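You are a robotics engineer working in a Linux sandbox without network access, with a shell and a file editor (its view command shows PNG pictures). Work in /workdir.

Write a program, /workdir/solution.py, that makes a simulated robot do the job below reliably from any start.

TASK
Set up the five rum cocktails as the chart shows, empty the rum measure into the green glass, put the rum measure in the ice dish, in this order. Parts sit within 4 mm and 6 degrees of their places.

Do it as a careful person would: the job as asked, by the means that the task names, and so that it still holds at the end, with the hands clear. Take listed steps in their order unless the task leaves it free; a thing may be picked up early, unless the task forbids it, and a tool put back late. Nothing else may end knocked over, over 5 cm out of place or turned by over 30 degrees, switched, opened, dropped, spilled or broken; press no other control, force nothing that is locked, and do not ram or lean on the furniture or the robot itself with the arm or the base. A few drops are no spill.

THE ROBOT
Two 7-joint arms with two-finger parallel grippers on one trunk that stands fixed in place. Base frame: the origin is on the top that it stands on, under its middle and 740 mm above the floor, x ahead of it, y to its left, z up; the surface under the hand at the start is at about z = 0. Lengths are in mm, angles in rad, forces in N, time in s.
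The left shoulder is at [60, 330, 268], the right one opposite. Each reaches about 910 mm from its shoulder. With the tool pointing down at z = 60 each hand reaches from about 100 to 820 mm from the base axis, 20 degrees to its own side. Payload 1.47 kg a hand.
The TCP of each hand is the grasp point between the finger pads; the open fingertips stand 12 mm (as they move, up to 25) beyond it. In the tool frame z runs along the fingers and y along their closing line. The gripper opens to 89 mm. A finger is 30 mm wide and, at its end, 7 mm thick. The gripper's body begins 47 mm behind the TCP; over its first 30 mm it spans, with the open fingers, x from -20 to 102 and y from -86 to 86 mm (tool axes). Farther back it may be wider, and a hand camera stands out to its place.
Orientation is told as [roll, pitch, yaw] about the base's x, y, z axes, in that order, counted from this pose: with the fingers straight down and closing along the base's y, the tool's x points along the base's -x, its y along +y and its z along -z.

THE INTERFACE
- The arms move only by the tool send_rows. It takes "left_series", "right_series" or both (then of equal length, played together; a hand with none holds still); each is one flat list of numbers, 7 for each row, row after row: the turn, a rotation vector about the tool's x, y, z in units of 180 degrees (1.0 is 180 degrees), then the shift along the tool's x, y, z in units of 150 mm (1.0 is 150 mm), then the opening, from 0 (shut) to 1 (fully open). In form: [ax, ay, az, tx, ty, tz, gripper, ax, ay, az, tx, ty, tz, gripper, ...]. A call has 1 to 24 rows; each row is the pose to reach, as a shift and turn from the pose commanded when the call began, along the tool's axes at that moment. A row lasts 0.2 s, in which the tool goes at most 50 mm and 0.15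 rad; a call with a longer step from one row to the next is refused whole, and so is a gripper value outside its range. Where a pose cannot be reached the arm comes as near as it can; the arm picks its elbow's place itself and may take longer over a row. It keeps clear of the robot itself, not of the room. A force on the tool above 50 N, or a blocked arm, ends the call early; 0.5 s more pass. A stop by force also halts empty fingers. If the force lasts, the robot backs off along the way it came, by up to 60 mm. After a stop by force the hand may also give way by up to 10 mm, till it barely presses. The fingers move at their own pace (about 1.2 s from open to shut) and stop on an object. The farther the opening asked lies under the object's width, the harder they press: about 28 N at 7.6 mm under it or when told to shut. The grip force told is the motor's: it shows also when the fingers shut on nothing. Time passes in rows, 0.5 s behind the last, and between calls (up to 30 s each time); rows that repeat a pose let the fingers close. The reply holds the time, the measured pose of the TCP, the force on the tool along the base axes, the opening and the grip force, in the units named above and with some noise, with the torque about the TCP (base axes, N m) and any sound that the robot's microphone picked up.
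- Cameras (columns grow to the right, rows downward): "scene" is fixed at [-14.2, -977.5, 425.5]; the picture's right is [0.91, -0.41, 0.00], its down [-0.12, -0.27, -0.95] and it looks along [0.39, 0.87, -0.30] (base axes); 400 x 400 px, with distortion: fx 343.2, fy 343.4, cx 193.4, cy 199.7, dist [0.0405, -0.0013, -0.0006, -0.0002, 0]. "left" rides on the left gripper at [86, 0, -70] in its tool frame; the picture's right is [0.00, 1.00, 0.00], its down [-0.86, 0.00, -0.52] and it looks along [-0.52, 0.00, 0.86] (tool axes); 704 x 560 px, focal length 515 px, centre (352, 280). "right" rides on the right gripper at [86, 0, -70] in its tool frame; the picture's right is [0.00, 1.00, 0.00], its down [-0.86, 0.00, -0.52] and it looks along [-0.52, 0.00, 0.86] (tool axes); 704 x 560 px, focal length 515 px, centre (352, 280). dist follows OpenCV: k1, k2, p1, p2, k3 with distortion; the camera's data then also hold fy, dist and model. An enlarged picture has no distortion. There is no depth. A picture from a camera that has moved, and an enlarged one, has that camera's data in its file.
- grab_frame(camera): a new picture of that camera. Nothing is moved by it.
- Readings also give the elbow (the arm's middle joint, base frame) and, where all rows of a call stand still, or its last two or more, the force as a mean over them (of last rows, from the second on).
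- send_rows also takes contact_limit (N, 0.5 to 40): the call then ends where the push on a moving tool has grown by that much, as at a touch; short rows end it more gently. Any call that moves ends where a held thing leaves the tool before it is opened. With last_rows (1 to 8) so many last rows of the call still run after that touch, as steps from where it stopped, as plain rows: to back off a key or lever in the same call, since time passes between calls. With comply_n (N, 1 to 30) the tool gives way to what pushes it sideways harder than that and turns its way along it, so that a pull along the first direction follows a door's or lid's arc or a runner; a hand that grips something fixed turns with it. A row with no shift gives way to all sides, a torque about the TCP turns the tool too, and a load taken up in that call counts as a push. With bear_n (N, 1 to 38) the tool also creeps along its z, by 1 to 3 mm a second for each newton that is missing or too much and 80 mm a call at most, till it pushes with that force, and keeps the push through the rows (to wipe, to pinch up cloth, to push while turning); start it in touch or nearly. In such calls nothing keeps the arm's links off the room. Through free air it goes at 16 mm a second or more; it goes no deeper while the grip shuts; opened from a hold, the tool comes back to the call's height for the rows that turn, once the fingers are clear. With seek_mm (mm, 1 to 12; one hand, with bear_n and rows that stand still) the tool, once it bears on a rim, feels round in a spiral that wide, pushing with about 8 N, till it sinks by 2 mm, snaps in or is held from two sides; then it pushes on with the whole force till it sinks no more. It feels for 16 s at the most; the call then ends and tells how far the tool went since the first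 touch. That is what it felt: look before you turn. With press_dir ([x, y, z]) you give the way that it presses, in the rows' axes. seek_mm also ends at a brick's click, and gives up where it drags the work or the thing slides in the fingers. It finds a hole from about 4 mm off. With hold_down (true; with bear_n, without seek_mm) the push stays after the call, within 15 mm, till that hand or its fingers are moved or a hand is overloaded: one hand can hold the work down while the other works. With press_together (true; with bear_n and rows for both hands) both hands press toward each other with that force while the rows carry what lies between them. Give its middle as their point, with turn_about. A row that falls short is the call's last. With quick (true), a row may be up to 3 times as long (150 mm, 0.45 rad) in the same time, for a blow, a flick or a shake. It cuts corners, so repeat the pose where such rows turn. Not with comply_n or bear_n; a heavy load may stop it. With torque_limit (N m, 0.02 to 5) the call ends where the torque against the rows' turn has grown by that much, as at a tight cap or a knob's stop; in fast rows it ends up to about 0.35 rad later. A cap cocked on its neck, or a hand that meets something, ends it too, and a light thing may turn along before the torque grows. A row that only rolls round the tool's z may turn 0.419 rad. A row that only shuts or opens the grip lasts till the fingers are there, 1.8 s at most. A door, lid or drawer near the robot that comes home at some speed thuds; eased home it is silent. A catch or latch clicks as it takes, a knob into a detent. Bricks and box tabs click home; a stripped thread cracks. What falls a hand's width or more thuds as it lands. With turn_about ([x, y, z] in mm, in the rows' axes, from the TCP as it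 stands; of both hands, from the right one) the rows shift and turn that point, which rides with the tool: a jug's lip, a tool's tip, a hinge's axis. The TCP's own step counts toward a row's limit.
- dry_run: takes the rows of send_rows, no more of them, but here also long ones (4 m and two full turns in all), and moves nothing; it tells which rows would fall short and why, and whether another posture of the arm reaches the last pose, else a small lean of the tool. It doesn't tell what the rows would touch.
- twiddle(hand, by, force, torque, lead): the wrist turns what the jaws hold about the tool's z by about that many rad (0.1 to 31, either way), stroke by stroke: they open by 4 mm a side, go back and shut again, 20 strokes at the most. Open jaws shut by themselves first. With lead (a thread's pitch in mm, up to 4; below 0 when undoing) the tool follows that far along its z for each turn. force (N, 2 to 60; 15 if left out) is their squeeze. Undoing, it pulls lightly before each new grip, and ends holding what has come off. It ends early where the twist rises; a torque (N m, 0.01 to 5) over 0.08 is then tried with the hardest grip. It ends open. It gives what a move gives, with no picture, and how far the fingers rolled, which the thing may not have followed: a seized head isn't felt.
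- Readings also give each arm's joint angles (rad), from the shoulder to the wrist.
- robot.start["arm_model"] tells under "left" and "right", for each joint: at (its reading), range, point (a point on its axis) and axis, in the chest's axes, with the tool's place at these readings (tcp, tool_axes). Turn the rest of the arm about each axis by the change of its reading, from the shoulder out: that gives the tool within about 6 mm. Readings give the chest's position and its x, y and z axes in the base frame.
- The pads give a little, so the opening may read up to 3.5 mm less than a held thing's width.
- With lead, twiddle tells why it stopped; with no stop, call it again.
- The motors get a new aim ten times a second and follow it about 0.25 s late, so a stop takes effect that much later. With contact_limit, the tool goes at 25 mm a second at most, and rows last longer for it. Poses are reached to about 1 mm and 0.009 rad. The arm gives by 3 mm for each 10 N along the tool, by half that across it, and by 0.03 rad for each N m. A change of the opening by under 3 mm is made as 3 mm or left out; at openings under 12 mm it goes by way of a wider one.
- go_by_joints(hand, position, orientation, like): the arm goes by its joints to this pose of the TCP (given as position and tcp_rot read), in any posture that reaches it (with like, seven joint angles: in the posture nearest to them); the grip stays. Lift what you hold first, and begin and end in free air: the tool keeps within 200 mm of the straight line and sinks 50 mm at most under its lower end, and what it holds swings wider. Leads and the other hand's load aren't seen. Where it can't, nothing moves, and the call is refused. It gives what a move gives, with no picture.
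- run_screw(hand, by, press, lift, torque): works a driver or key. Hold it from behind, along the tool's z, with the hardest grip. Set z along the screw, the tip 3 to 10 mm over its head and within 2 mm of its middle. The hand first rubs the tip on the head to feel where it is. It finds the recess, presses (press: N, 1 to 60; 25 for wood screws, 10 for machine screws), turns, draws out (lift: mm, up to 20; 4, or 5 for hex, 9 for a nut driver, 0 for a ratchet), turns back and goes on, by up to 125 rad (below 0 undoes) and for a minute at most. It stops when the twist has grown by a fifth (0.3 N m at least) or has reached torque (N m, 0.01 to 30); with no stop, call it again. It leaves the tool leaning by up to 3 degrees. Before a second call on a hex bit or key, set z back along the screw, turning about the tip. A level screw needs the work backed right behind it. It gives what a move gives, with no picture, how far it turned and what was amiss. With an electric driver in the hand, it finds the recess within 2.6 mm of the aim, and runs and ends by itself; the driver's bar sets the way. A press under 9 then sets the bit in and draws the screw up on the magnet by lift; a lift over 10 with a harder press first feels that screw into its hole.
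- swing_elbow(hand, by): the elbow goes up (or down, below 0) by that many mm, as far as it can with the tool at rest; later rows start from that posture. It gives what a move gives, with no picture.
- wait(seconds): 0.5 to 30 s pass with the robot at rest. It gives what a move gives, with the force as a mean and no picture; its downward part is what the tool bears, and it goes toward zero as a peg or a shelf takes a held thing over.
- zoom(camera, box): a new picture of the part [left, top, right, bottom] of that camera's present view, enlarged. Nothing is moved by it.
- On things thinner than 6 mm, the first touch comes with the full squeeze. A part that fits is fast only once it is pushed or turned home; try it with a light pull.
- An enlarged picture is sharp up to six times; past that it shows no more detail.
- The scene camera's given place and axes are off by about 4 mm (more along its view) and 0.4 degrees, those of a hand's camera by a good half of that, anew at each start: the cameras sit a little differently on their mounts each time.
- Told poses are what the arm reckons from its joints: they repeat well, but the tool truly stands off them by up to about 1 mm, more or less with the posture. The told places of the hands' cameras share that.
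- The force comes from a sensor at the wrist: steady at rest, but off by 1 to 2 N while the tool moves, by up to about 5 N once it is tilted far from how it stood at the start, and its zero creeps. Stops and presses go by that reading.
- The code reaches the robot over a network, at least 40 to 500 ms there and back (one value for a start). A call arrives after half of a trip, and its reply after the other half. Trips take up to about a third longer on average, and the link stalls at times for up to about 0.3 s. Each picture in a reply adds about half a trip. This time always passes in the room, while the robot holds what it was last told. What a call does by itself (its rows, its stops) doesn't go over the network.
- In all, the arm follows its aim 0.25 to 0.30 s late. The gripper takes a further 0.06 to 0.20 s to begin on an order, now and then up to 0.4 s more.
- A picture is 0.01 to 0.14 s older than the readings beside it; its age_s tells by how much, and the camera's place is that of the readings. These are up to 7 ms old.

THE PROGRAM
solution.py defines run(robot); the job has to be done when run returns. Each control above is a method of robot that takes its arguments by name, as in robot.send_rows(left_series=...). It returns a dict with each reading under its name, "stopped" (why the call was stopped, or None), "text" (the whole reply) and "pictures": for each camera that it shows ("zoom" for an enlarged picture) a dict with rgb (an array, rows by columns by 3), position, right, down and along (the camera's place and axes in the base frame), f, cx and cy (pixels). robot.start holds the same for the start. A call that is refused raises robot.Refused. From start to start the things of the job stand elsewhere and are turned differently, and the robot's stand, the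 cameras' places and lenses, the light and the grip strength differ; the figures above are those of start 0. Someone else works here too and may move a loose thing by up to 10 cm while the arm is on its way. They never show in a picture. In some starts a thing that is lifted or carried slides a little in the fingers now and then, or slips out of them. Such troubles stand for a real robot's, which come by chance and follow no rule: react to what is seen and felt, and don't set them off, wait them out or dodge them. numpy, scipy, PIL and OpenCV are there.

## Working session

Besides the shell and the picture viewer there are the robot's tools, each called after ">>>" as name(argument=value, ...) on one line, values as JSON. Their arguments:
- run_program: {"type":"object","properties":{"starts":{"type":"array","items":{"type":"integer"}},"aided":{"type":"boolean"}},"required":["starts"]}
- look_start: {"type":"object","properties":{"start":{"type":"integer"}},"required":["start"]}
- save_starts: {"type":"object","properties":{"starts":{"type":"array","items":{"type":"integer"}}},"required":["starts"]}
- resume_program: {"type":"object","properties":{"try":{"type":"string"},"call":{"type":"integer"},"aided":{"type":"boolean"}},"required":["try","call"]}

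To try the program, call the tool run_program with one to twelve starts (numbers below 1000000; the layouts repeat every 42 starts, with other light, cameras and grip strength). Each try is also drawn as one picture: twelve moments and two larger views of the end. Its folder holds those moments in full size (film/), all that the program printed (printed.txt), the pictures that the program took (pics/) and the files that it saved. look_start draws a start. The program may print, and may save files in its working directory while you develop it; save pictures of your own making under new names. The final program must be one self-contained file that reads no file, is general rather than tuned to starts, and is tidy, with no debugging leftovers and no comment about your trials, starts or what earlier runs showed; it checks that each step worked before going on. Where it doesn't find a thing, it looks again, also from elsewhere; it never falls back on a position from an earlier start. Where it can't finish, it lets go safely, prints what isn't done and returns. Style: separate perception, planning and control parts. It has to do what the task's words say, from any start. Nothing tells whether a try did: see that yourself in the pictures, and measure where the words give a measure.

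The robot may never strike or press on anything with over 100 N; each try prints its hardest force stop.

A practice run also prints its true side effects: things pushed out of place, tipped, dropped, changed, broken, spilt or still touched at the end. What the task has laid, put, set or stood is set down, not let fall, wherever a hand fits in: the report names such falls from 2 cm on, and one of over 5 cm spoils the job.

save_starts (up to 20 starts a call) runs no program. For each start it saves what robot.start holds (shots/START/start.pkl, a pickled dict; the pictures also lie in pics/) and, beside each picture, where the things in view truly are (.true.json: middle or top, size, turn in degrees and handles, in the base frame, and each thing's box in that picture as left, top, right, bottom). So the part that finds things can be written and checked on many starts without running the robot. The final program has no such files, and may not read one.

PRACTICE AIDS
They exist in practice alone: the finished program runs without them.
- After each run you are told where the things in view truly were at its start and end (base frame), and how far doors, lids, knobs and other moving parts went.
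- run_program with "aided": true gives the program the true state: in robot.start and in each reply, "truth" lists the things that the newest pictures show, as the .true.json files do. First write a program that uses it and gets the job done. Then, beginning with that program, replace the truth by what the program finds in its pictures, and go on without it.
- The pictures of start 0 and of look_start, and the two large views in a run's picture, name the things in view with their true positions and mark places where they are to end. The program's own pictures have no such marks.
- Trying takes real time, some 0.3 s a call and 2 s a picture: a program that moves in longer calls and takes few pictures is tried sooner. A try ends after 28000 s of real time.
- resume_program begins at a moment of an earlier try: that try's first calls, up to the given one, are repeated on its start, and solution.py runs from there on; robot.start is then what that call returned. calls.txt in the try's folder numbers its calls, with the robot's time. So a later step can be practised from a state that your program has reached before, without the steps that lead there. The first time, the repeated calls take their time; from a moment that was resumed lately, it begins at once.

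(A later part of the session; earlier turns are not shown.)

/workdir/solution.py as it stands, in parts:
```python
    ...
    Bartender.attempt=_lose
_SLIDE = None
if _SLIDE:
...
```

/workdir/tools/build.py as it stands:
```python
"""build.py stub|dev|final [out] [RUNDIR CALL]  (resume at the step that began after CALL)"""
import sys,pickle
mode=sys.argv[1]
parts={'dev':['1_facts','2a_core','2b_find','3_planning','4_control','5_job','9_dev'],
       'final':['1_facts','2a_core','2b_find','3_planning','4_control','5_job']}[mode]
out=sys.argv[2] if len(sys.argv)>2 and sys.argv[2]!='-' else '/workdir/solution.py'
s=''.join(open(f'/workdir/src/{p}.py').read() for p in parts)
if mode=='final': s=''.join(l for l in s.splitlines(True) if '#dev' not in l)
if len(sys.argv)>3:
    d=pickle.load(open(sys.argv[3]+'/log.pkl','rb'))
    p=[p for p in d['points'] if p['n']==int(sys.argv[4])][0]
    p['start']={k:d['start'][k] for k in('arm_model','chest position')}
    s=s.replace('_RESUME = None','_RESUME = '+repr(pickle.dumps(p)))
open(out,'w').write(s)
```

>>> run_program(starts=[9,2,6,11,15,20,27,31,36,40], aided=true)

```text
start 9: the program ran to its end; ended at 732 s after 415 calls; force stops 0; side effects: none; picture: runs/069_start9/film.png
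truly, at the start (base frame, mm): tasting board middle [261.0, 171.0, 11.0], turned -80.0 degrees; green glass middle [437.0, -28.0, 41.0], turned 177.0 degrees; ice block middle [151.0, 543.0, 20.0], turned -35.0 degrees; lime wheel middle [279.0, -249.0, 27.0], turned -74.0 degrees; blue glass middle [404.0, 122.0, 41.0], turned 89.0 degrees; ice block middle [205.0, 516.0, 20.0], turned -28.0 degrees; lime wheel middle [213.0, -267.0, 27.0], turned -74.0 degrees; orange glass middle [490.0, 120.0, 41.0], turned 91.0 degrees; ice block middle [177.0, 597.0, 20.0], turned -21.0 degrees; orange wheel middle [344.0, -231.0, 33.0], turned -74.0 degrees; yellow glass middle [466.0, -181.0, 41.0], turned -40.0 degrees; pineapple wedge middle [246.0, -258.0, 27.0], turned -74.0 degrees; red glass middle [448.0, 228.0, 41.0], turned 79.0 degrees; lemon wheel middle [311.0, -240.0, 30.0], turned -74.0 degrees; rum measure middle [421.0, 388.0, 28.0], turned -2.0 degrees; dish top [191.0, 556.0, 4.0], turned -26.0 degrees
truly, at the end (base frame, mm): tasting board middle [261.0, 171.0, 11.0], turned -80.0 degrees; green glass middle [241.0, 352.0, 54.0], turned -144.0 degrees; ice block middle [151.0, 543.0, 20.0], turned -35.0 degrees; lime wheel middle [279.0, -249.0, 27.0], turned -74.0 degrees; blue glass middle [257.0, 262.0, 54.0], turned 16.0 degrees; ice block middle [205.0, 516.0, 20.0], turned -28.0 degrees; lime wheel middle [213.0, -267.0, 27.0], turned -74.0 degrees; orange glass middle [272.0, 173.0, 54.0], turned -29.0 degrees; ice block middle [177.0, 597.0, 20.0], turned -21.0 degrees; yellow glass middle [290.0, 83.0, 54.0], turned -19.0 degrees; pineapple wedge middle [246.0, -258.0, 27.0], turned -74.0 degrees; red glass middle [306.0, -8.0, 54.0],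 turned -39.0 degrees; rum measure middle [421.0, 388.0, 28.0], turned -2.0 degrees; dish top [191.0, 556.0, 4.0], turned -26.0 degrees; garnish rack middle [279.0, -249.0, 9.0], turned -74.0 degrees; ice dish middle [191.0, 556.0, 7.0], turned -26.0 degrees
[55] Trouble: practice drop.
[108] Trouble: the green glass is not where it was.
[140] Trouble: the yellow glass had to be told from the green glass.
[415] All done.

start 2: the program ran to its end; ended at 868 s after 520 calls; force stops 0; side effects: none; picture: runs/069_start2/film.png
truly, at the start (base frame, mm): tasting board middle [294.0, -44.0, 11.0], turned -91.0 degrees; green glass middle [438.0, -200.0, 41.0], turned -20.0 degrees; ice block middle [170.0, 395.0, 20.0], turned -84.0 degrees; lime wheel middle [252.0, -398.0, 27.0], turned -97.0 degrees; blue glass middle [449.0, 260.0, 41.0], turned -63.0 degrees; ice block middle [185.0, 337.0, 20.0], turned -77.0 degrees; orange glass middle [454.0, -65.0, 41.0], turned -7.0 degrees; ice block middle [228.0, 410.0, 20.0], turned -70.0 degrees; orange wheel middle [319.0, -407.0, 33.0], turned -97.0 degrees; yellow glass middle [398.0, -359.0, 41.0], turned -86.0 degrees; pineapple wedge middle [218.0, -394.0, 27.0], turned -97.0 degrees; red glass middle [442.0, 125.0, 41.0], turned 178.0 degrees; lemon wheel middle [285.0, -403.0, 30.0], turned -97.0 degrees; rum measure middle [387.0, 363.0, 28.0], turned -97.0 degrees; dish top [206.0, 373.0, 4.0], turned -75.0 degrees
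truly, at the end (base frame, mm): tasting board middle [294.0, -45.0, 11.0], turned -91.0 degrees; green glass middle [309.0, 139.0, 54.0], turned -149.0 degrees; ice block middle [170.0, 395.0, 20.0], turned -84.0 degrees; lime wheel middle [252.0, -398.0, 27.0], turned -97.0 degrees; blue glass middle [308.0, 48.0, 54.0], turned -69.0 degrees; ice block middle [185.0, 337.0, 20.0], turned -77.0 degrees; lime wheel middle [184.0, -390.0, 27.0], turned -97.0 degrees; orange glass middle [306.0, -45.0, 54.0], turned 113.0 degrees; ice block middle [228.0, 410.0, 20.0], turned -70.0 degrees; orange wheel middle [319.0, -407.0, 33.0], turned -97.0 degrees; yellow glass middle [305.0, -136.0, 54.0], turned -11.0 degrees; pineapple wedge middle [218.0, -394.0, 27.0], turned -97.0 degrees; red glass middle [302.0, -229.0, 54.0], turned -168.0 degrees; lemon wheel middle [285.0, -403.0, 30.0], turned -97.0 degrees; rum measure middle [387.0, 363.0, 28.0], turned -97.0 degrees; dish top [206.0, 373.0, 4.0], turned -75.0 degrees
[52] Trouble: practice drop.
[178] Trouble: practice drop.
[230] Trouble: the blue glass is not where it was.
[520] All done.

start 6: the program ran to its end; ended at 275 s after 184 calls; force stops 0; side effects: none; picture: runs/069_start6/film.png
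truly, at the start (base frame, mm): tasting board middle [255.0, 321.0, 11.0], turned -95.0 degrees; green glass middle [395.0, 164.0, 41.0], turned 12.0 degrees; ice block middle [138.0, 725.0, 20.0], turned -140.0 degrees; lime wheel middle [249.0, -38.0, 27.0], turned -83.0 degrees; blue glass middle [404.0, 541.0, 41.0], turned 132.0 degrees; ice block middle [99.0, 679.0, 20.0], turned -133.0 degrees; orange glass middle [386.0, 298.0, 41.0], turned -13.0 degrees; ice block middle [183.0, 686.0, 20.0], turned -126.0 degrees; orange wheel middle [317.0, -30.0, 33.0], turned -83.0 degrees; yellow glass middle [417.0, 11.0, 41.0], turned -2.0 degrees; red glass middle [440.0, 416.0, 41.0], turned -132.0 degrees; lemon wheel middle [283.0, -34.0, 30.0], turned -83.0 degrees; rum measure middle [491.0, 558.0, 28.0], turned 71.0 degrees; dish top [141.0, 683.0, 4.0], turned -131.0 degrees; garnish rack middle [249.0, -38.0, 9.0], turned -83.0 degrees
truly, at the end (base frame, mm): tasting board middle [255.0, 321.0, 11.0], turned -95.0 degrees; green glass middle [282.0, 505.0, 54.0], turned 87.0 degrees; ice block middle [138.0, 725.0, 20.0], turned -140.0 degrees; lime wheel middle [249.0, -38.0, 27.0], turned -83.0 degrees; blue glass middle [275.0, 413.0, 54.0], turned 117.0 degrees; ice block middle [99.0, 679.0, 20.0], turned -133.0 degrees; orange glass middle [267.0, 320.0, 54.0], turned 17.0 degrees; ice block middle [183.0, 686.0, 20.0], turned -126.0 degrees; orange wheel middle [317.0, -30.0, 33.0], turned -83.0 degrees; yellow glass middle [259.0, 228.0, 54.0], turned 29.0 degrees; pineapple wedge middle [216.0, -43.0, 27.0], turned -83.0 degrees; red glass middle [252.0, 136.0, 54.0], turned 138.0 degrees; lemon wheel middle [283.0, -34.0, 30.0], turned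 -83.0 degrees; rum measure middle [491.0, 558.0, 28.0], turned 71.0 degrees; dish top [141.0, 683.0, 4.0], turned -131.0 degrees; garnish rack middle [249.0, -38.0, 9.0], turned -83.0 degrees
[184] All done.

start 11: the program ran to its end; ended at 461 s after 245 calls; force stops 0; side effects: none; picture: runs/069_start11/film.png
truly, at the start (base frame, mm): tasting board middle [284.0, 190.0, 11.0], turned -96.0 degrees; green glass middle [433.0, 20.0, 41.0], turned -101.0 degrees; ice block middle [158.0, 556.0, 20.0], turned -80.0 degrees; lime wheel middle [344.0, -145.0, 27.0], turned -94.0 degrees; blue glass middle [458.0, 584.0, 41.0], turned -8.0 degrees; ice block middle [178.0, 499.0, 20.0], turned -73.0 degrees; lime wheel middle [276.0, -141.0, 27.0], turned -94.0 degrees; orange glass middle [486.0, 167.0, 41.0], turned 135.0 degrees; ice block middle [215.0, 576.0, 20.0], turned -66.0 degrees; orange wheel middle [412.0, -150.0, 33.0], turned -94.0 degrees; yellow glass middle [338.0, -350.0, 41.0], turned 12.0 degrees; pineapple wedge middle [310.0, -143.0, 27.0], turned -94.0 degrees; red glass middle [510.0, 404.0, 41.0], turned 18.0 degrees; lemon wheel middle [378.0, -147.0, 30.0], turned -94.0 degrees; rum measure middle [514.0, 254.0, 28.0], turned -1.0 degrees; dish top [196.0, 538.0, 4.0], turned -71.0 degrees
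truly, at the end (base frame, mm): tasting board middle [284.0, 190.0, 11.0], turned -96.0 degrees; green glass middle [314.0, 372.0, 54.0], turned -41.0 degrees; ice block middle [158.0, 556.0, 20.0], turned -80.0 degrees; blue glass middle [306.0, 280.0, 54.0], turned -83.0 degrees; ice block middle [178.0, 499.0, 20.0], turned -73.0 degrees; orange glass middle [294.0, 190.0, 54.0], turned 31.0 degrees; ice block middle [215.0, 576.0, 20.0], turned -66.0 degrees; orange wheel middle [412.0, -150.0, 33.0], turned -94.0 degrees; yellow glass middle [286.0, 98.0, 54.0], turned 72.0 degrees; red glass middle [278.0, 5.0, 54.0], turned -129.0 degrees; rum measure middle [514.0, 254.0, 28.0], turned -1.0 degrees; dish top [196.0, 538.0, 4.0], turned -71.0 degrees; garnish rack middle [344.0, -145.0, 9.0], turned -94.0 degrees; leaflet middle [616.0, -195.0, 133.0], turned -92.0 degrees
[179] Trouble: practice drop.
[245] All done.

start 15: the program ran to its end; ended at 564 s after 306 calls; force stops 0; side effects: none; picture: runs/069_start15/film.png
truly, at the start (base frame, mm): tasting board middle [202.0, -13.0, 11.0], turned 73.0 degrees; green glass middle [458.0, -124.0, 41.0], turned 67.0 degrees; ice block middle [242.0, 312.0, 20.0], turned 52.0 degrees; lime wheel middle [345.0, -323.0, 27.0], turned -84.0 degrees; blue glass middle [415.0, 469.0, 41.0], turned -70.0 degrees; ice block middle [271.0, 365.0, 20.0], turned 59.0 degrees; lime wheel middle [278.0, -330.0, 27.0], turned -84.0 degrees; orange glass middle [496.0, 8.0, 41.0], turned 25.0 degrees; ice block middle [189.0, 341.0, 20.0], turned 66.0 degrees; orange wheel middle [413.0, -316.0, 33.0], turned -84.0 degrees; yellow glass middle [510.0, -221.0, 41.0], turned 8.0 degrees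; pineapple wedge middle [312.0, -326.0, 27.0], turned -84.0 degrees; red glass middle [431.0, 147.0, 41.0], turned -164.0 degrees; lemon wheel middle [379.0, -320.0, 30.0], turned -84.0 degrees; rum measure middle [368.0, 275.0, 28.0], turned 161.0 degrees; dish top [230.0, 353.0, 4.0], turned 61.0 degrees
truly, at the end (base frame, mm): tasting board middle [202.0, -13.0, 11.0], turned 73.0 degrees; green glass middle [136.0, -186.0, 54.0], turned 143.0 degrees; ice block middle [242.0, 312.0, 20.0], turned 52.0 degrees; lime wheel middle [345.0, -323.0, 27.0], turned -84.0 degrees; blue glass middle [163.0, -97.0, 54.0], turned -160.0 degrees; ice block middle [271.0, 365.0, 20.0], turned 59.0 degrees; lime wheel middle [278.0, -330.0, 27.0], turned -84.0 degrees; orange glass middle [189.0, -10.0, 54.0], turned -22.0 degrees; ice block middle [189.0, 341.0, 20.0], turned 66.0 degrees; orange wheel middle [413.0, -316.0, 33.0], turned -84.0 degrees; yellow glass middle [218.0, 78.0, 54.0], turned -137.0 degrees; pineapple wedge middle [312.0, -326.0, 27.0], turned -84.0 degrees; red glass middle [246.0, 166.0, 54.0], turned -148.0 degrees; lemon wheel middle [379.0, -320.0, 30.0], turned -84.0 degrees; dish top [230.0, 353.0, 4.0], turned 61.0 degrees; ice dish middle [230.0, 353.0, 7.0], turned 61.0 degrees
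[111] Trouble: practice drop.
[204] Trouble: practice drop.
[306] All done.

start 20: the program ran to its end; ended at 834 s after 494 calls; force stops 0; side effects: none; picture: runs/069_start20/film.png
truly, at the start (base frame, mm): tasting board middle [273.0, -101.0, 11.0], turned -101.0 degrees; green glass middle [476.0, -210.0, 41.0], turned -52.0 degrees; lime wheel middle [447.0, -406.0, 27.0], turned -90.0 degrees; blue glass middle [472.0, 137.0, 41.0], turned 74.0 degrees; ice block middle [184.0, 378.0, 20.0], turned -124.0 degrees; lime wheel middle [379.0, -406.0, 27.0], turned -90.0 degrees; orange glass middle [456.0, -80.0, 41.0], turned 105.0 degrees; ice block middle [266.0, 397.0, 20.0], turned -117.0 degrees; orange wheel middle [515.0, -407.0, 33.0], turned -90.0 degrees; yellow glass middle [471.0, -308.0, 41.0], turned -52.0 degrees; pineapple wedge middle [413.0, -406.0, 27.0], turned -90.0 degrees; red glass middle [472.0, 17.0, 41.0], turned 57.0 degrees; lemon wheel middle [481.0, -406.0, 30.0], turned -90.0 degrees; rum measure middle [202.0, 236.0, 28.0], turned 95.0 degrees; dish top [225.0, 388.0, 4.0], turned -122.0 degrees; recipe chart middle [661.0, 171.0, 133.0], turned -91.0 degrees
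truly, at the end (base frame, mm): tasting board middle [273.0, -101.0, 11.0], turned -101.0 degrees; green glass middle [321.0, 77.0, 54.0], turned -107.0 degrees; lime wheel middle [447.0, -406.0, 27.0], turned -90.0 degrees; blue glass middle [304.0, -14.0, 54.0], turned -86.0 degrees; lime wheel middle [379.0, -406.0, 27.0], turned -90.0 degrees; orange glass middle [285.0, -102.0, 54.0], turned 106.0 degrees; yellow glass middle [267.0, -193.0, 54.0], turned -67.0 degrees; pineapple wedge middle [413.0, -406.0, 27.0], turned -90.0 degrees; red glass middle [248.0, -284.0, 54.0], turned 55.0 degrees; rum measure middle [202.0, 236.0, 28.0], turned 95.0 degrees; garnish rack middle [447.0, -406.0, 9.0], turned -90.0 degrees; leaflet middle [654.0, -304.0, 133.0], turned -91.0 degrees
[39] Trouble: the green glass is not where it was.
[66] Trouble: practice drop.
[187] Trouble: practice drop.
[494] All done.

start 27: the program ran to its end; ended at 568 s after 311 calls; force stops 0; side effects: none; picture: runs/069_start27/film.png
truly, at the start (base frame, mm): tasting board middle [258.0, -209.0, 11.0], turned -93.0 degrees; green glass middle [388.0, -259.0, 41.0], turned 154.0 degrees; lime wheel middle [380.0, -525.0, 27.0], turned -82.0 degrees; blue glass middle [412.0, 188.0, 41.0], turned 161.0 degrees; ice block middle [206.0, 212.0, 20.0], turned 94.0 degrees; lime wheel middle [313.0, -534.0, 27.0], turned -82.0 degrees; orange glass middle [529.0, -177.0, 41.0], turned 6.0 degrees; ice block middle [152.0, 146.0, 20.0], turned 101.0 degrees; orange wheel middle [448.0, -516.0, 33.0], turned -82.0 degrees; yellow glass middle [388.0, -407.0, 41.0], turned -119.0 degrees; pineapple wedge middle [347.0, -529.0, 27.0], turned -82.0 degrees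; red glass middle [440.0, -133.0, 41.0], turned 163.0 degrees; lemon wheel middle [414.0, -520.0, 30.0], turned -82.0 degrees; rum measure middle [438.0, 279.0, 28.0], turned -100.0 degrees; garnish rack middle [380.0, -525.0, 9.0], turned -82.0 degrees; leaflet middle [599.0, -452.0, 133.0], turned -86.0 degrees
truly, at the end (base frame, mm): tasting board middle [258.0, -209.0, 11.0], turned -93.0 degrees; green glass middle [280.0, -26.0, 54.0], turned -161.0 degrees; lime wheel middle [380.0, -525.0, 27.0], turned -82.0 degrees; blue glass middle [276.0, -117.0, 54.0], turned 144.0 degrees; ice block middle [206.0, 212.0, 20.0], turned 94.0 degrees; lime wheel middle [313.0, -534.0, 27.0], turned -82.0 degrees; orange glass middle [270.0, -209.0, 54.0], turned -128.0 degrees; ice block middle [152.0, 146.0, 20.0], turned 101.0 degrees; orange wheel middle [448.0, -516.0, 33.0], turned -82.0 degrees; yellow glass middle [265.0, -302.0, 54.0], turned -178.0 degrees; pineapple wedge middle [347.0, -529.0, 27.0], turned -82.0 degrees; red glass middle [260.0, -393.0, 54.0], turned -105.0 degrees; lemon wheel middle [414.0, -520.0, 30.0], turned -82.0 degrees; rum measure middle [438.0, 279.0, 28.0], turned -100.0 degrees; garnish rack middle [380.0, -525.0, 9.0], turned -82.0 degrees; leaflet middle [599.0, -452.0, 133.0], turned -86.0 degrees
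[133] Trouble: practice drop.
[159] Trouble: the fingers do not get hold of the yellow glass.
[207] Trouble: the yellow glass is not where it was.
[311] All done.

start 31: the program ran to its end; ended at 900 s after 546 calls; force stops 0; side effects: none; picture: runs/069_start31/film.png
truly, at the start (base frame, mm): tasting board middle [184.0, -36.0, 11.0], turned 90.0 degrees; green glass middle [400.0, -236.0, 41.0], turned 38.0 degrees; ice block middle [223.0, 334.0, 20.0], turned 29.0 degrees; lime wheel middle [316.0, -443.0, 27.0], turned -124.0 degrees; blue glass middle [426.0, 72.0, 41.0], turned -130.0 degrees; ice block middle [270.0, 371.0, 20.0], turned 36.0 degrees; lime wheel middle [259.0, -405.0, 27.0], turned -124.0 degrees; orange glass middle [475.0, -66.0, 41.0], turned -98.0 degrees; ice block middle [186.0, 381.0, 20.0], turned 43.0 degrees; orange wheel middle [372.0, -481.0, 33.0], turned -124.0 degrees; yellow glass middle [478.0, -354.0, 41.0], turned 70.0 degrees; pineapple wedge middle [287.0, -424.0, 27.0], turned -124.0 degrees; red glass middle [307.0, -32.0, 41.0], turned 19.0 degrees; lemon wheel middle [344.0, -462.0, 30.0], turned -124.0 degrees; rum measure middle [300.0, 64.0, 28.0], turned 165.0 degrees; dish top [228.0, 376.0, 4.0], turned 38.0 degrees
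truly, at the end (base frame, mm): tasting board middle [184.0, -36.0, 11.0], turned 90.0 degrees; green glass middle [173.0, -221.0, 54.0], turned 7.0 degrees; ice block middle [223.0, 334.0, 20.0], turned 29.0 degrees; lime wheel middle [316.0, -443.0, 27.0], turned -124.0 degrees; blue glass middle [173.0, -129.0, 54.0], turned 149.0 degrees; ice block middle [270.0, 371.0, 20.0], turned 36.0 degrees; lime wheel middle [259.0, -405.0, 27.0], turned -124.0 degrees; orange glass middle [172.0, -37.0, 54.0], turned -66.0 degrees; ice block middle [186.0, 381.0, 20.0], turned 43.0 degrees; orange wheel middle [372.0, -481.0, 33.0], turned -124.0 degrees; yellow glass middle [172.0, 55.0, 54.0], turned -65.0 degrees; pineapple wedge middle [287.0, -424.0, 27.0], turned -124.0 degrees; red glass middle [170.0, 147.0, 54.0], turned 34.0 degrees; lemon wheel middle [344.0, -462.0, 30.0], turned -124.0 degrees; rum measure middle [300.0, 64.0, 28.0], turned 165.0 degrees; dish top [228.0, 376.0, 4.0], turned 38.0 degrees
[82] Trouble: practice drop.
[98] Trouble: the left arm fell short.
[206] Trouble: practice drop.
[546] All done.

start 36: the program ran to its end; ended at 405 s after 266 calls; force stops 0; side effects: none; picture: runs/069_start36/film.png
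truly, at the start (base frame, mm): tasting board middle [204.0, -41.0, 11.0], turned -78.0 degrees; green glass middle [377.0, -115.0, 41.0], turned -88.0 degrees; ice block middle [252.0, 431.0, 20.0], turned 174.0 degrees; lime wheel middle [253.0, -418.0, 27.0], turned -115.0 degrees; blue glass middle [429.0, 238.0, 41.0], turned -75.0 degrees; ice block middle [192.0, 428.0, 20.0], turned -179.0 degrees; lime wheel middle [192.0, -390.0, 27.0], turned -115.0 degrees; orange glass middle [407.0, -36.0, 41.0], turned -94.0 degrees; ice block middle [255.0, 371.0, 20.0], turned -172.0 degrees; orange wheel middle [315.0, -447.0, 33.0], turned -115.0 degrees; yellow glass middle [387.0, -210.0, 41.0], turned -104.0 degrees; pineapple wedge middle [222.0, -404.0, 27.0], turned -115.0 degrees; red glass middle [364.0, 98.0, 41.0], turned 168.0 degrees; lemon wheel middle [284.0, -433.0, 30.0], turned -115.0 degrees; rum measure middle [239.0, 268.0, 28.0], turned 161.0 degrees; dish top [224.0, 399.0, 4.0], turned -177.0 degrees
truly, at the end (base frame, mm): tasting board middle [204.0, -41.0, 11.0], turned -78.0 degrees; green glass middle [178.0, 142.0, 54.0], turned 18.0 degrees; ice block middle [252.0, 431.0, 20.0], turned 174.0 degrees; lime wheel middle [253.0, -418.0, 27.0], turned -115.0 degrees; blue glass middle [197.0, 51.0, 54.0], turned -59.0 degrees; lime wheel middle [192.0, -390.0, 27.0], turned -115.0 degrees; orange glass middle [216.0, -39.0, 54.0], turned -80.0 degrees; ice block middle [255.0, 371.0, 20.0], turned -172.0 degrees; orange wheel middle [315.0, -447.0, 33.0], turned -115.0 degrees; yellow glass middle [234.0, -130.0, 54.0], turned -119.0 degrees; pineapple wedge middle [222.0, -404.0, 27.0], turned -115.0 degrees; red glass middle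 [252.0, -219.0, 54.0], turned 123.0 degrees; lemon wheel middle [284.0, -433.0, 30.0], turned -115.0 degrees; rum measure middle [239.0, 268.0, 28.0], turned 161.0 degrees; dish top [224.0, 399.0, 4.0], turned -177.0 degrees; garnish rack middle [253.0, -418.0, 9.0], turned -115.0 degrees
[50] Trouble: practice drop.
[266] All done.

start 40: the program ran to its end; ended at 680 s after 341 calls; force stops 0; side effects: none; picture: runs/069_start40/film.png
truly, at the start (base frame, mm): tasting board middle [276.0, -86.0, 11.0], turned -91.0 degrees; green glass middle [411.0, -62.0, 41.0], turned -5.0 degrees; ice block middle [426.0, 265.0, 20.0], turned -6.0 degrees; lime wheel middle [306.0, -454.0, 27.0], turned -83.0 degrees; blue glass middle [403.0, 107.0, 41.0], turned 42.0 degrees; ice block middle [486.0, 268.0, 20.0], turned 1.0 degrees; lime wheel middle [239.0, -462.0, 27.0], turned -83.0 degrees; orange glass middle [409.0, -182.0, 41.0], turned 82.0 degrees; ice block middle [422.0, 325.0, 20.0], turned 8.0 degrees; orange wheel middle [374.0, -446.0, 33.0], turned -83.0 degrees; yellow glass middle [400.0, -331.0, 41.0], turned -79.0 degrees; pineapple wedge middle [273.0, -458.0, 27.0], turned -83.0 degrees; red glass middle [319.0, 230.0, 41.0], turned -161.0 degrees; lemon wheel middle [340.0, -450.0, 30.0], turned -83.0 degrees; rum measure middle [352.0, 415.0, 28.0], turned -162.0 degrees; dish top [454.0, 296.0, 4.0], turned 3.0 degrees
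truly, at the end (base frame, mm): tasting board middle [276.0, -86.0, 11.0], turned -91.0 degrees; green glass middle [291.0, 97.0, 54.0], turned 10.0 degrees; lime wheel middle [306.0, -454.0, 27.0], turned -83.0 degrees; blue glass middle [290.0, 6.0, 54.0], turned 56.0 degrees; lime wheel middle [239.0, -462.0, 27.0], turned -83.0 degrees; orange glass middle [288.0, -87.0, 54.0], turned 82.0 degrees; orange wheel middle [374.0, -446.0, 33.0], turned -83.0 degrees; yellow glass middle [288.0, -178.0, 54.0], turned -32.0 degrees; pineapple wedge middle [273.0, -458.0, 27.0], turned -83.0 degrees; red glass middle [284.0, -270.0, 54.0], turned -57.0 degrees; lemon wheel middle [340.0, -450.0, 30.0], turned -83.0 degrees; rum measure middle [352.0, 415.0, 28.0], turned -162.0 degrees; garnish rack middle [306.0, -454.0, 9.0], turned -83.0 degrees; leaflet middle [660.0, -351.0, 133.0], turned -92.0 degrees
[152] Trouble: practice drop.
[270] Trouble: practice drop.
[341] All done.
```

```bash
cd /workdir; for s in 9 2 20 27 31 40; do echo "-- $s"; grep -E "DROP|Trouble|plan |== place|REFUSED|EXC|likeness" runs/069_start$s/log.txt | cut -c1-110 | awk '{printf "%s | ", $0} END{print ""}' | sed 's/Trouble: practice drop. | //g; s/== place_glass/\n==/g'; done; for s in 9 2 20 27 31 40 11 15 36; do grep -c DROP runs/069_start$s/log.txt; done | paste -sd+ | bc
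```

```text
-- 9
[0] 
== green | [35] plan right 0.3 1.93 | [55] DROP green glass [437.45 -29.17 128.9 ] | [55] [77] plan left 0.0 -0.39 | [102] plan left 1.75 -1.61 | [108] Trouble: the green glass is not where it was. | [118] plan right 0.3 1.93 | [131]   likeness green glass 3 {'green': np.float64(0.1325230986871912), 'blue': np.float64(0.1023186882280440 | [140]   likeness yellow glass 0 {'green': np.float64(0.4472135954999579), 'blue': np.float64(0.447213595499957 | [140] Trouble: the yellow glass had to be told from the green glass. | [145] plan right 0.3 1.93 | [149] Trouble: the green glass is not where it was. | [170] plan right -1.3 -0.02 | [193] plan right 1.1 2.48 | [225] plan right 0.3 1.93 | [258] 
== blue | [261] plan right 0.0 2.49 | [279] DROP blue glass [404.1  121.26 127.5 ] | [279] [292] plan right 0.0 2.41 | [321] 
== orange | [324] plan right 0.0 2.29 | [352] 
== yellow | [355] plan right 0.0 2.19 | [383] 
== red | [386] plan right 0.0 2.09 | 
-- 2
[0] 
== green | [34] plan left 0.0 2.28 | [52] DROP green glass [ 437.47 -199.59  128.5 ] | [52] [72] plan right 0.0 -0.3 | [95] plan right 1.1 2.5 | [124] plan right 0.0 2.26 | [153] 
== blue | [160] plan left 0.0 2.07 | [178] DROP blue glass [448.91 260.36 126.9 ] | [178] [200] plan right -1.55 0.53 | [224] plan right -1.55 -0.41 | [230] Trouble: the blue glass is not where it was. | [255] plan right -1.55 0.54 | [278] plan right -1.3 -0.58 | [286] Trouble: the fingers do not get hold of the blue glass. | [308] plan left 1.75 0.34 | [336] plan left 0.0 2.22 | [362] 
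== orange | [365] plan left 0.0 2.33 | [392] 
== yellow | [399] plan right 0.0 2.21 | [425] 
== red | [428] plan right 0.0 2.2 | [445] DROP red glass [441.91 125.2  128.1 ] | [445] [467] plan left 1.25 2.28 | [491] plan left 0.0 2.46 | 
-- 20
[0] 
== green | [33] plan right 0.0 2.21 | [39] Trouble: the green glass is not where it was. | [45] plan right 0.0 2.25 | [66] DROP green glass [ 414.84 -168.64  127.8 ] | [66] [86] plan left -1.95 -0.03 | [109] plan left 1.1 2.42 | [139] plan left 0.0 2.23 | [165] 
== blue | [168] plan left 0.0 2.26 | [187] DROP blue glass [472.   137.63 127.7 ] | [187] [206] plan right 0.0 0.4 | [238] plan left 1.1 2.46 | [267] plan left 0.0 2.22 | [292] 
== orange | [295] plan left 0.0 2.4 | [313] DROP orange glass [456.57 -78.27 128.7 ] | [313] [332] plan right 1.4 0.72 | [341] Trouble: the fingers do not get hold of the orange glass. | [356] plan right 0.0 0.17 | [379] plan right 1.1 2.5 | [408] plan right 0.0 2.26 | [433] 
== yellow | [436] plan right 0.0 2.15 | [461] 
== red | [468] plan left 0.0 2.36 | 
-- 27
[0] 
== green | [32] plan right 0.0 2.23 | [56] 
== blue | [59] plan right 0.0 2.29 | [83] 
== orange | [86] plan right 0.0 2.01 | [112] 
== yellow | [115] plan right -0.3 1.94 | [133] DROP yellow glass [ 388.71 -407.57  127.9 ] | [133] [149] plan right -0.8 1.68 | [159] Trouble: the fingers do not get hold of the yellow glass. | [177] plan right 1.4 1.46 | [201] plan right 1.25 0.41 | [207] Trouble: the yellow glass is not where it was. | [225] plan right 1.4 1.1 | [253] plan left 0.3 2.08 | [280] 
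== red | [283] plan left 0.3 1.98 | 
-- 31
[0] 
== green | [34] plan left -0.3 2.07 | [61] 
== blue | [64] plan left 0.0 2.31 | [82] DROP blue glass [425.78  72.12 128.8 ] | [82] [98] Trouble: the left arm fell short. | [111] plan left 0.0 -0.67 | [133] plan left 1.1 2.46 | [157] plan left 0.0 2.23 | [183] 
== orange | [189] plan left 0.0 2.3 | [206] DROP orange glass [473.2  -67.32 128.  ] | [206] [307] plan right 1.25 0.94 | [331] plan right 0.0 2.28 | [337] Trouble: the orange glass is not where it was. | [347] plan left 0.0 2.24 | [373] 
== yellow | [380] plan right 0.0 1.95 | [409] 
== red | [412] plan right 0.0 2.25 | [423] Trouble: stopped in row 5 (right hand): the held thing left the tool; the commanded pose is now the meas | [430] plan right 0.0 2.25 | [447] DROP red glass [304.58 -30.54 128.7 ] | [447] [474] plan left 1.1 2.4 | [508] Trouble: the red glass is not where it was let go. | [518] plan right 0.0 2.23 | 
-- 40
[0] 
== green | [33] plan right 0.0 2.3 | [61] 
== blue | [64] plan right 0.0 2.31 | [91] 
== orange | [98] plan left 0.0 2.38 | [126] 
== yellow | [133] plan right 0.0 2.23 | [152] DROP yellow glass [ 401.47 -331.05  128.5 ] | [152] [170] plan right 0.0 -0.34 | [194] plan right 1.1 2.49 | [221] plan right 0.0 2.23 | [245] 
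== red | [252] plan left 0.0 2.23 | [270] DROP red glass [320.1  230.63 127.1 ] | [270] [286] plan left 1.1 1.22 | [312] plan left 0.0 2.23 | bash: bc: command not found
```

```bash
cd /workdir; python3 tools/build.py dev; sed -i 's/^_SLIDE = None/_SLIDE = 1/' solution.py
```

```text
(no output)
```

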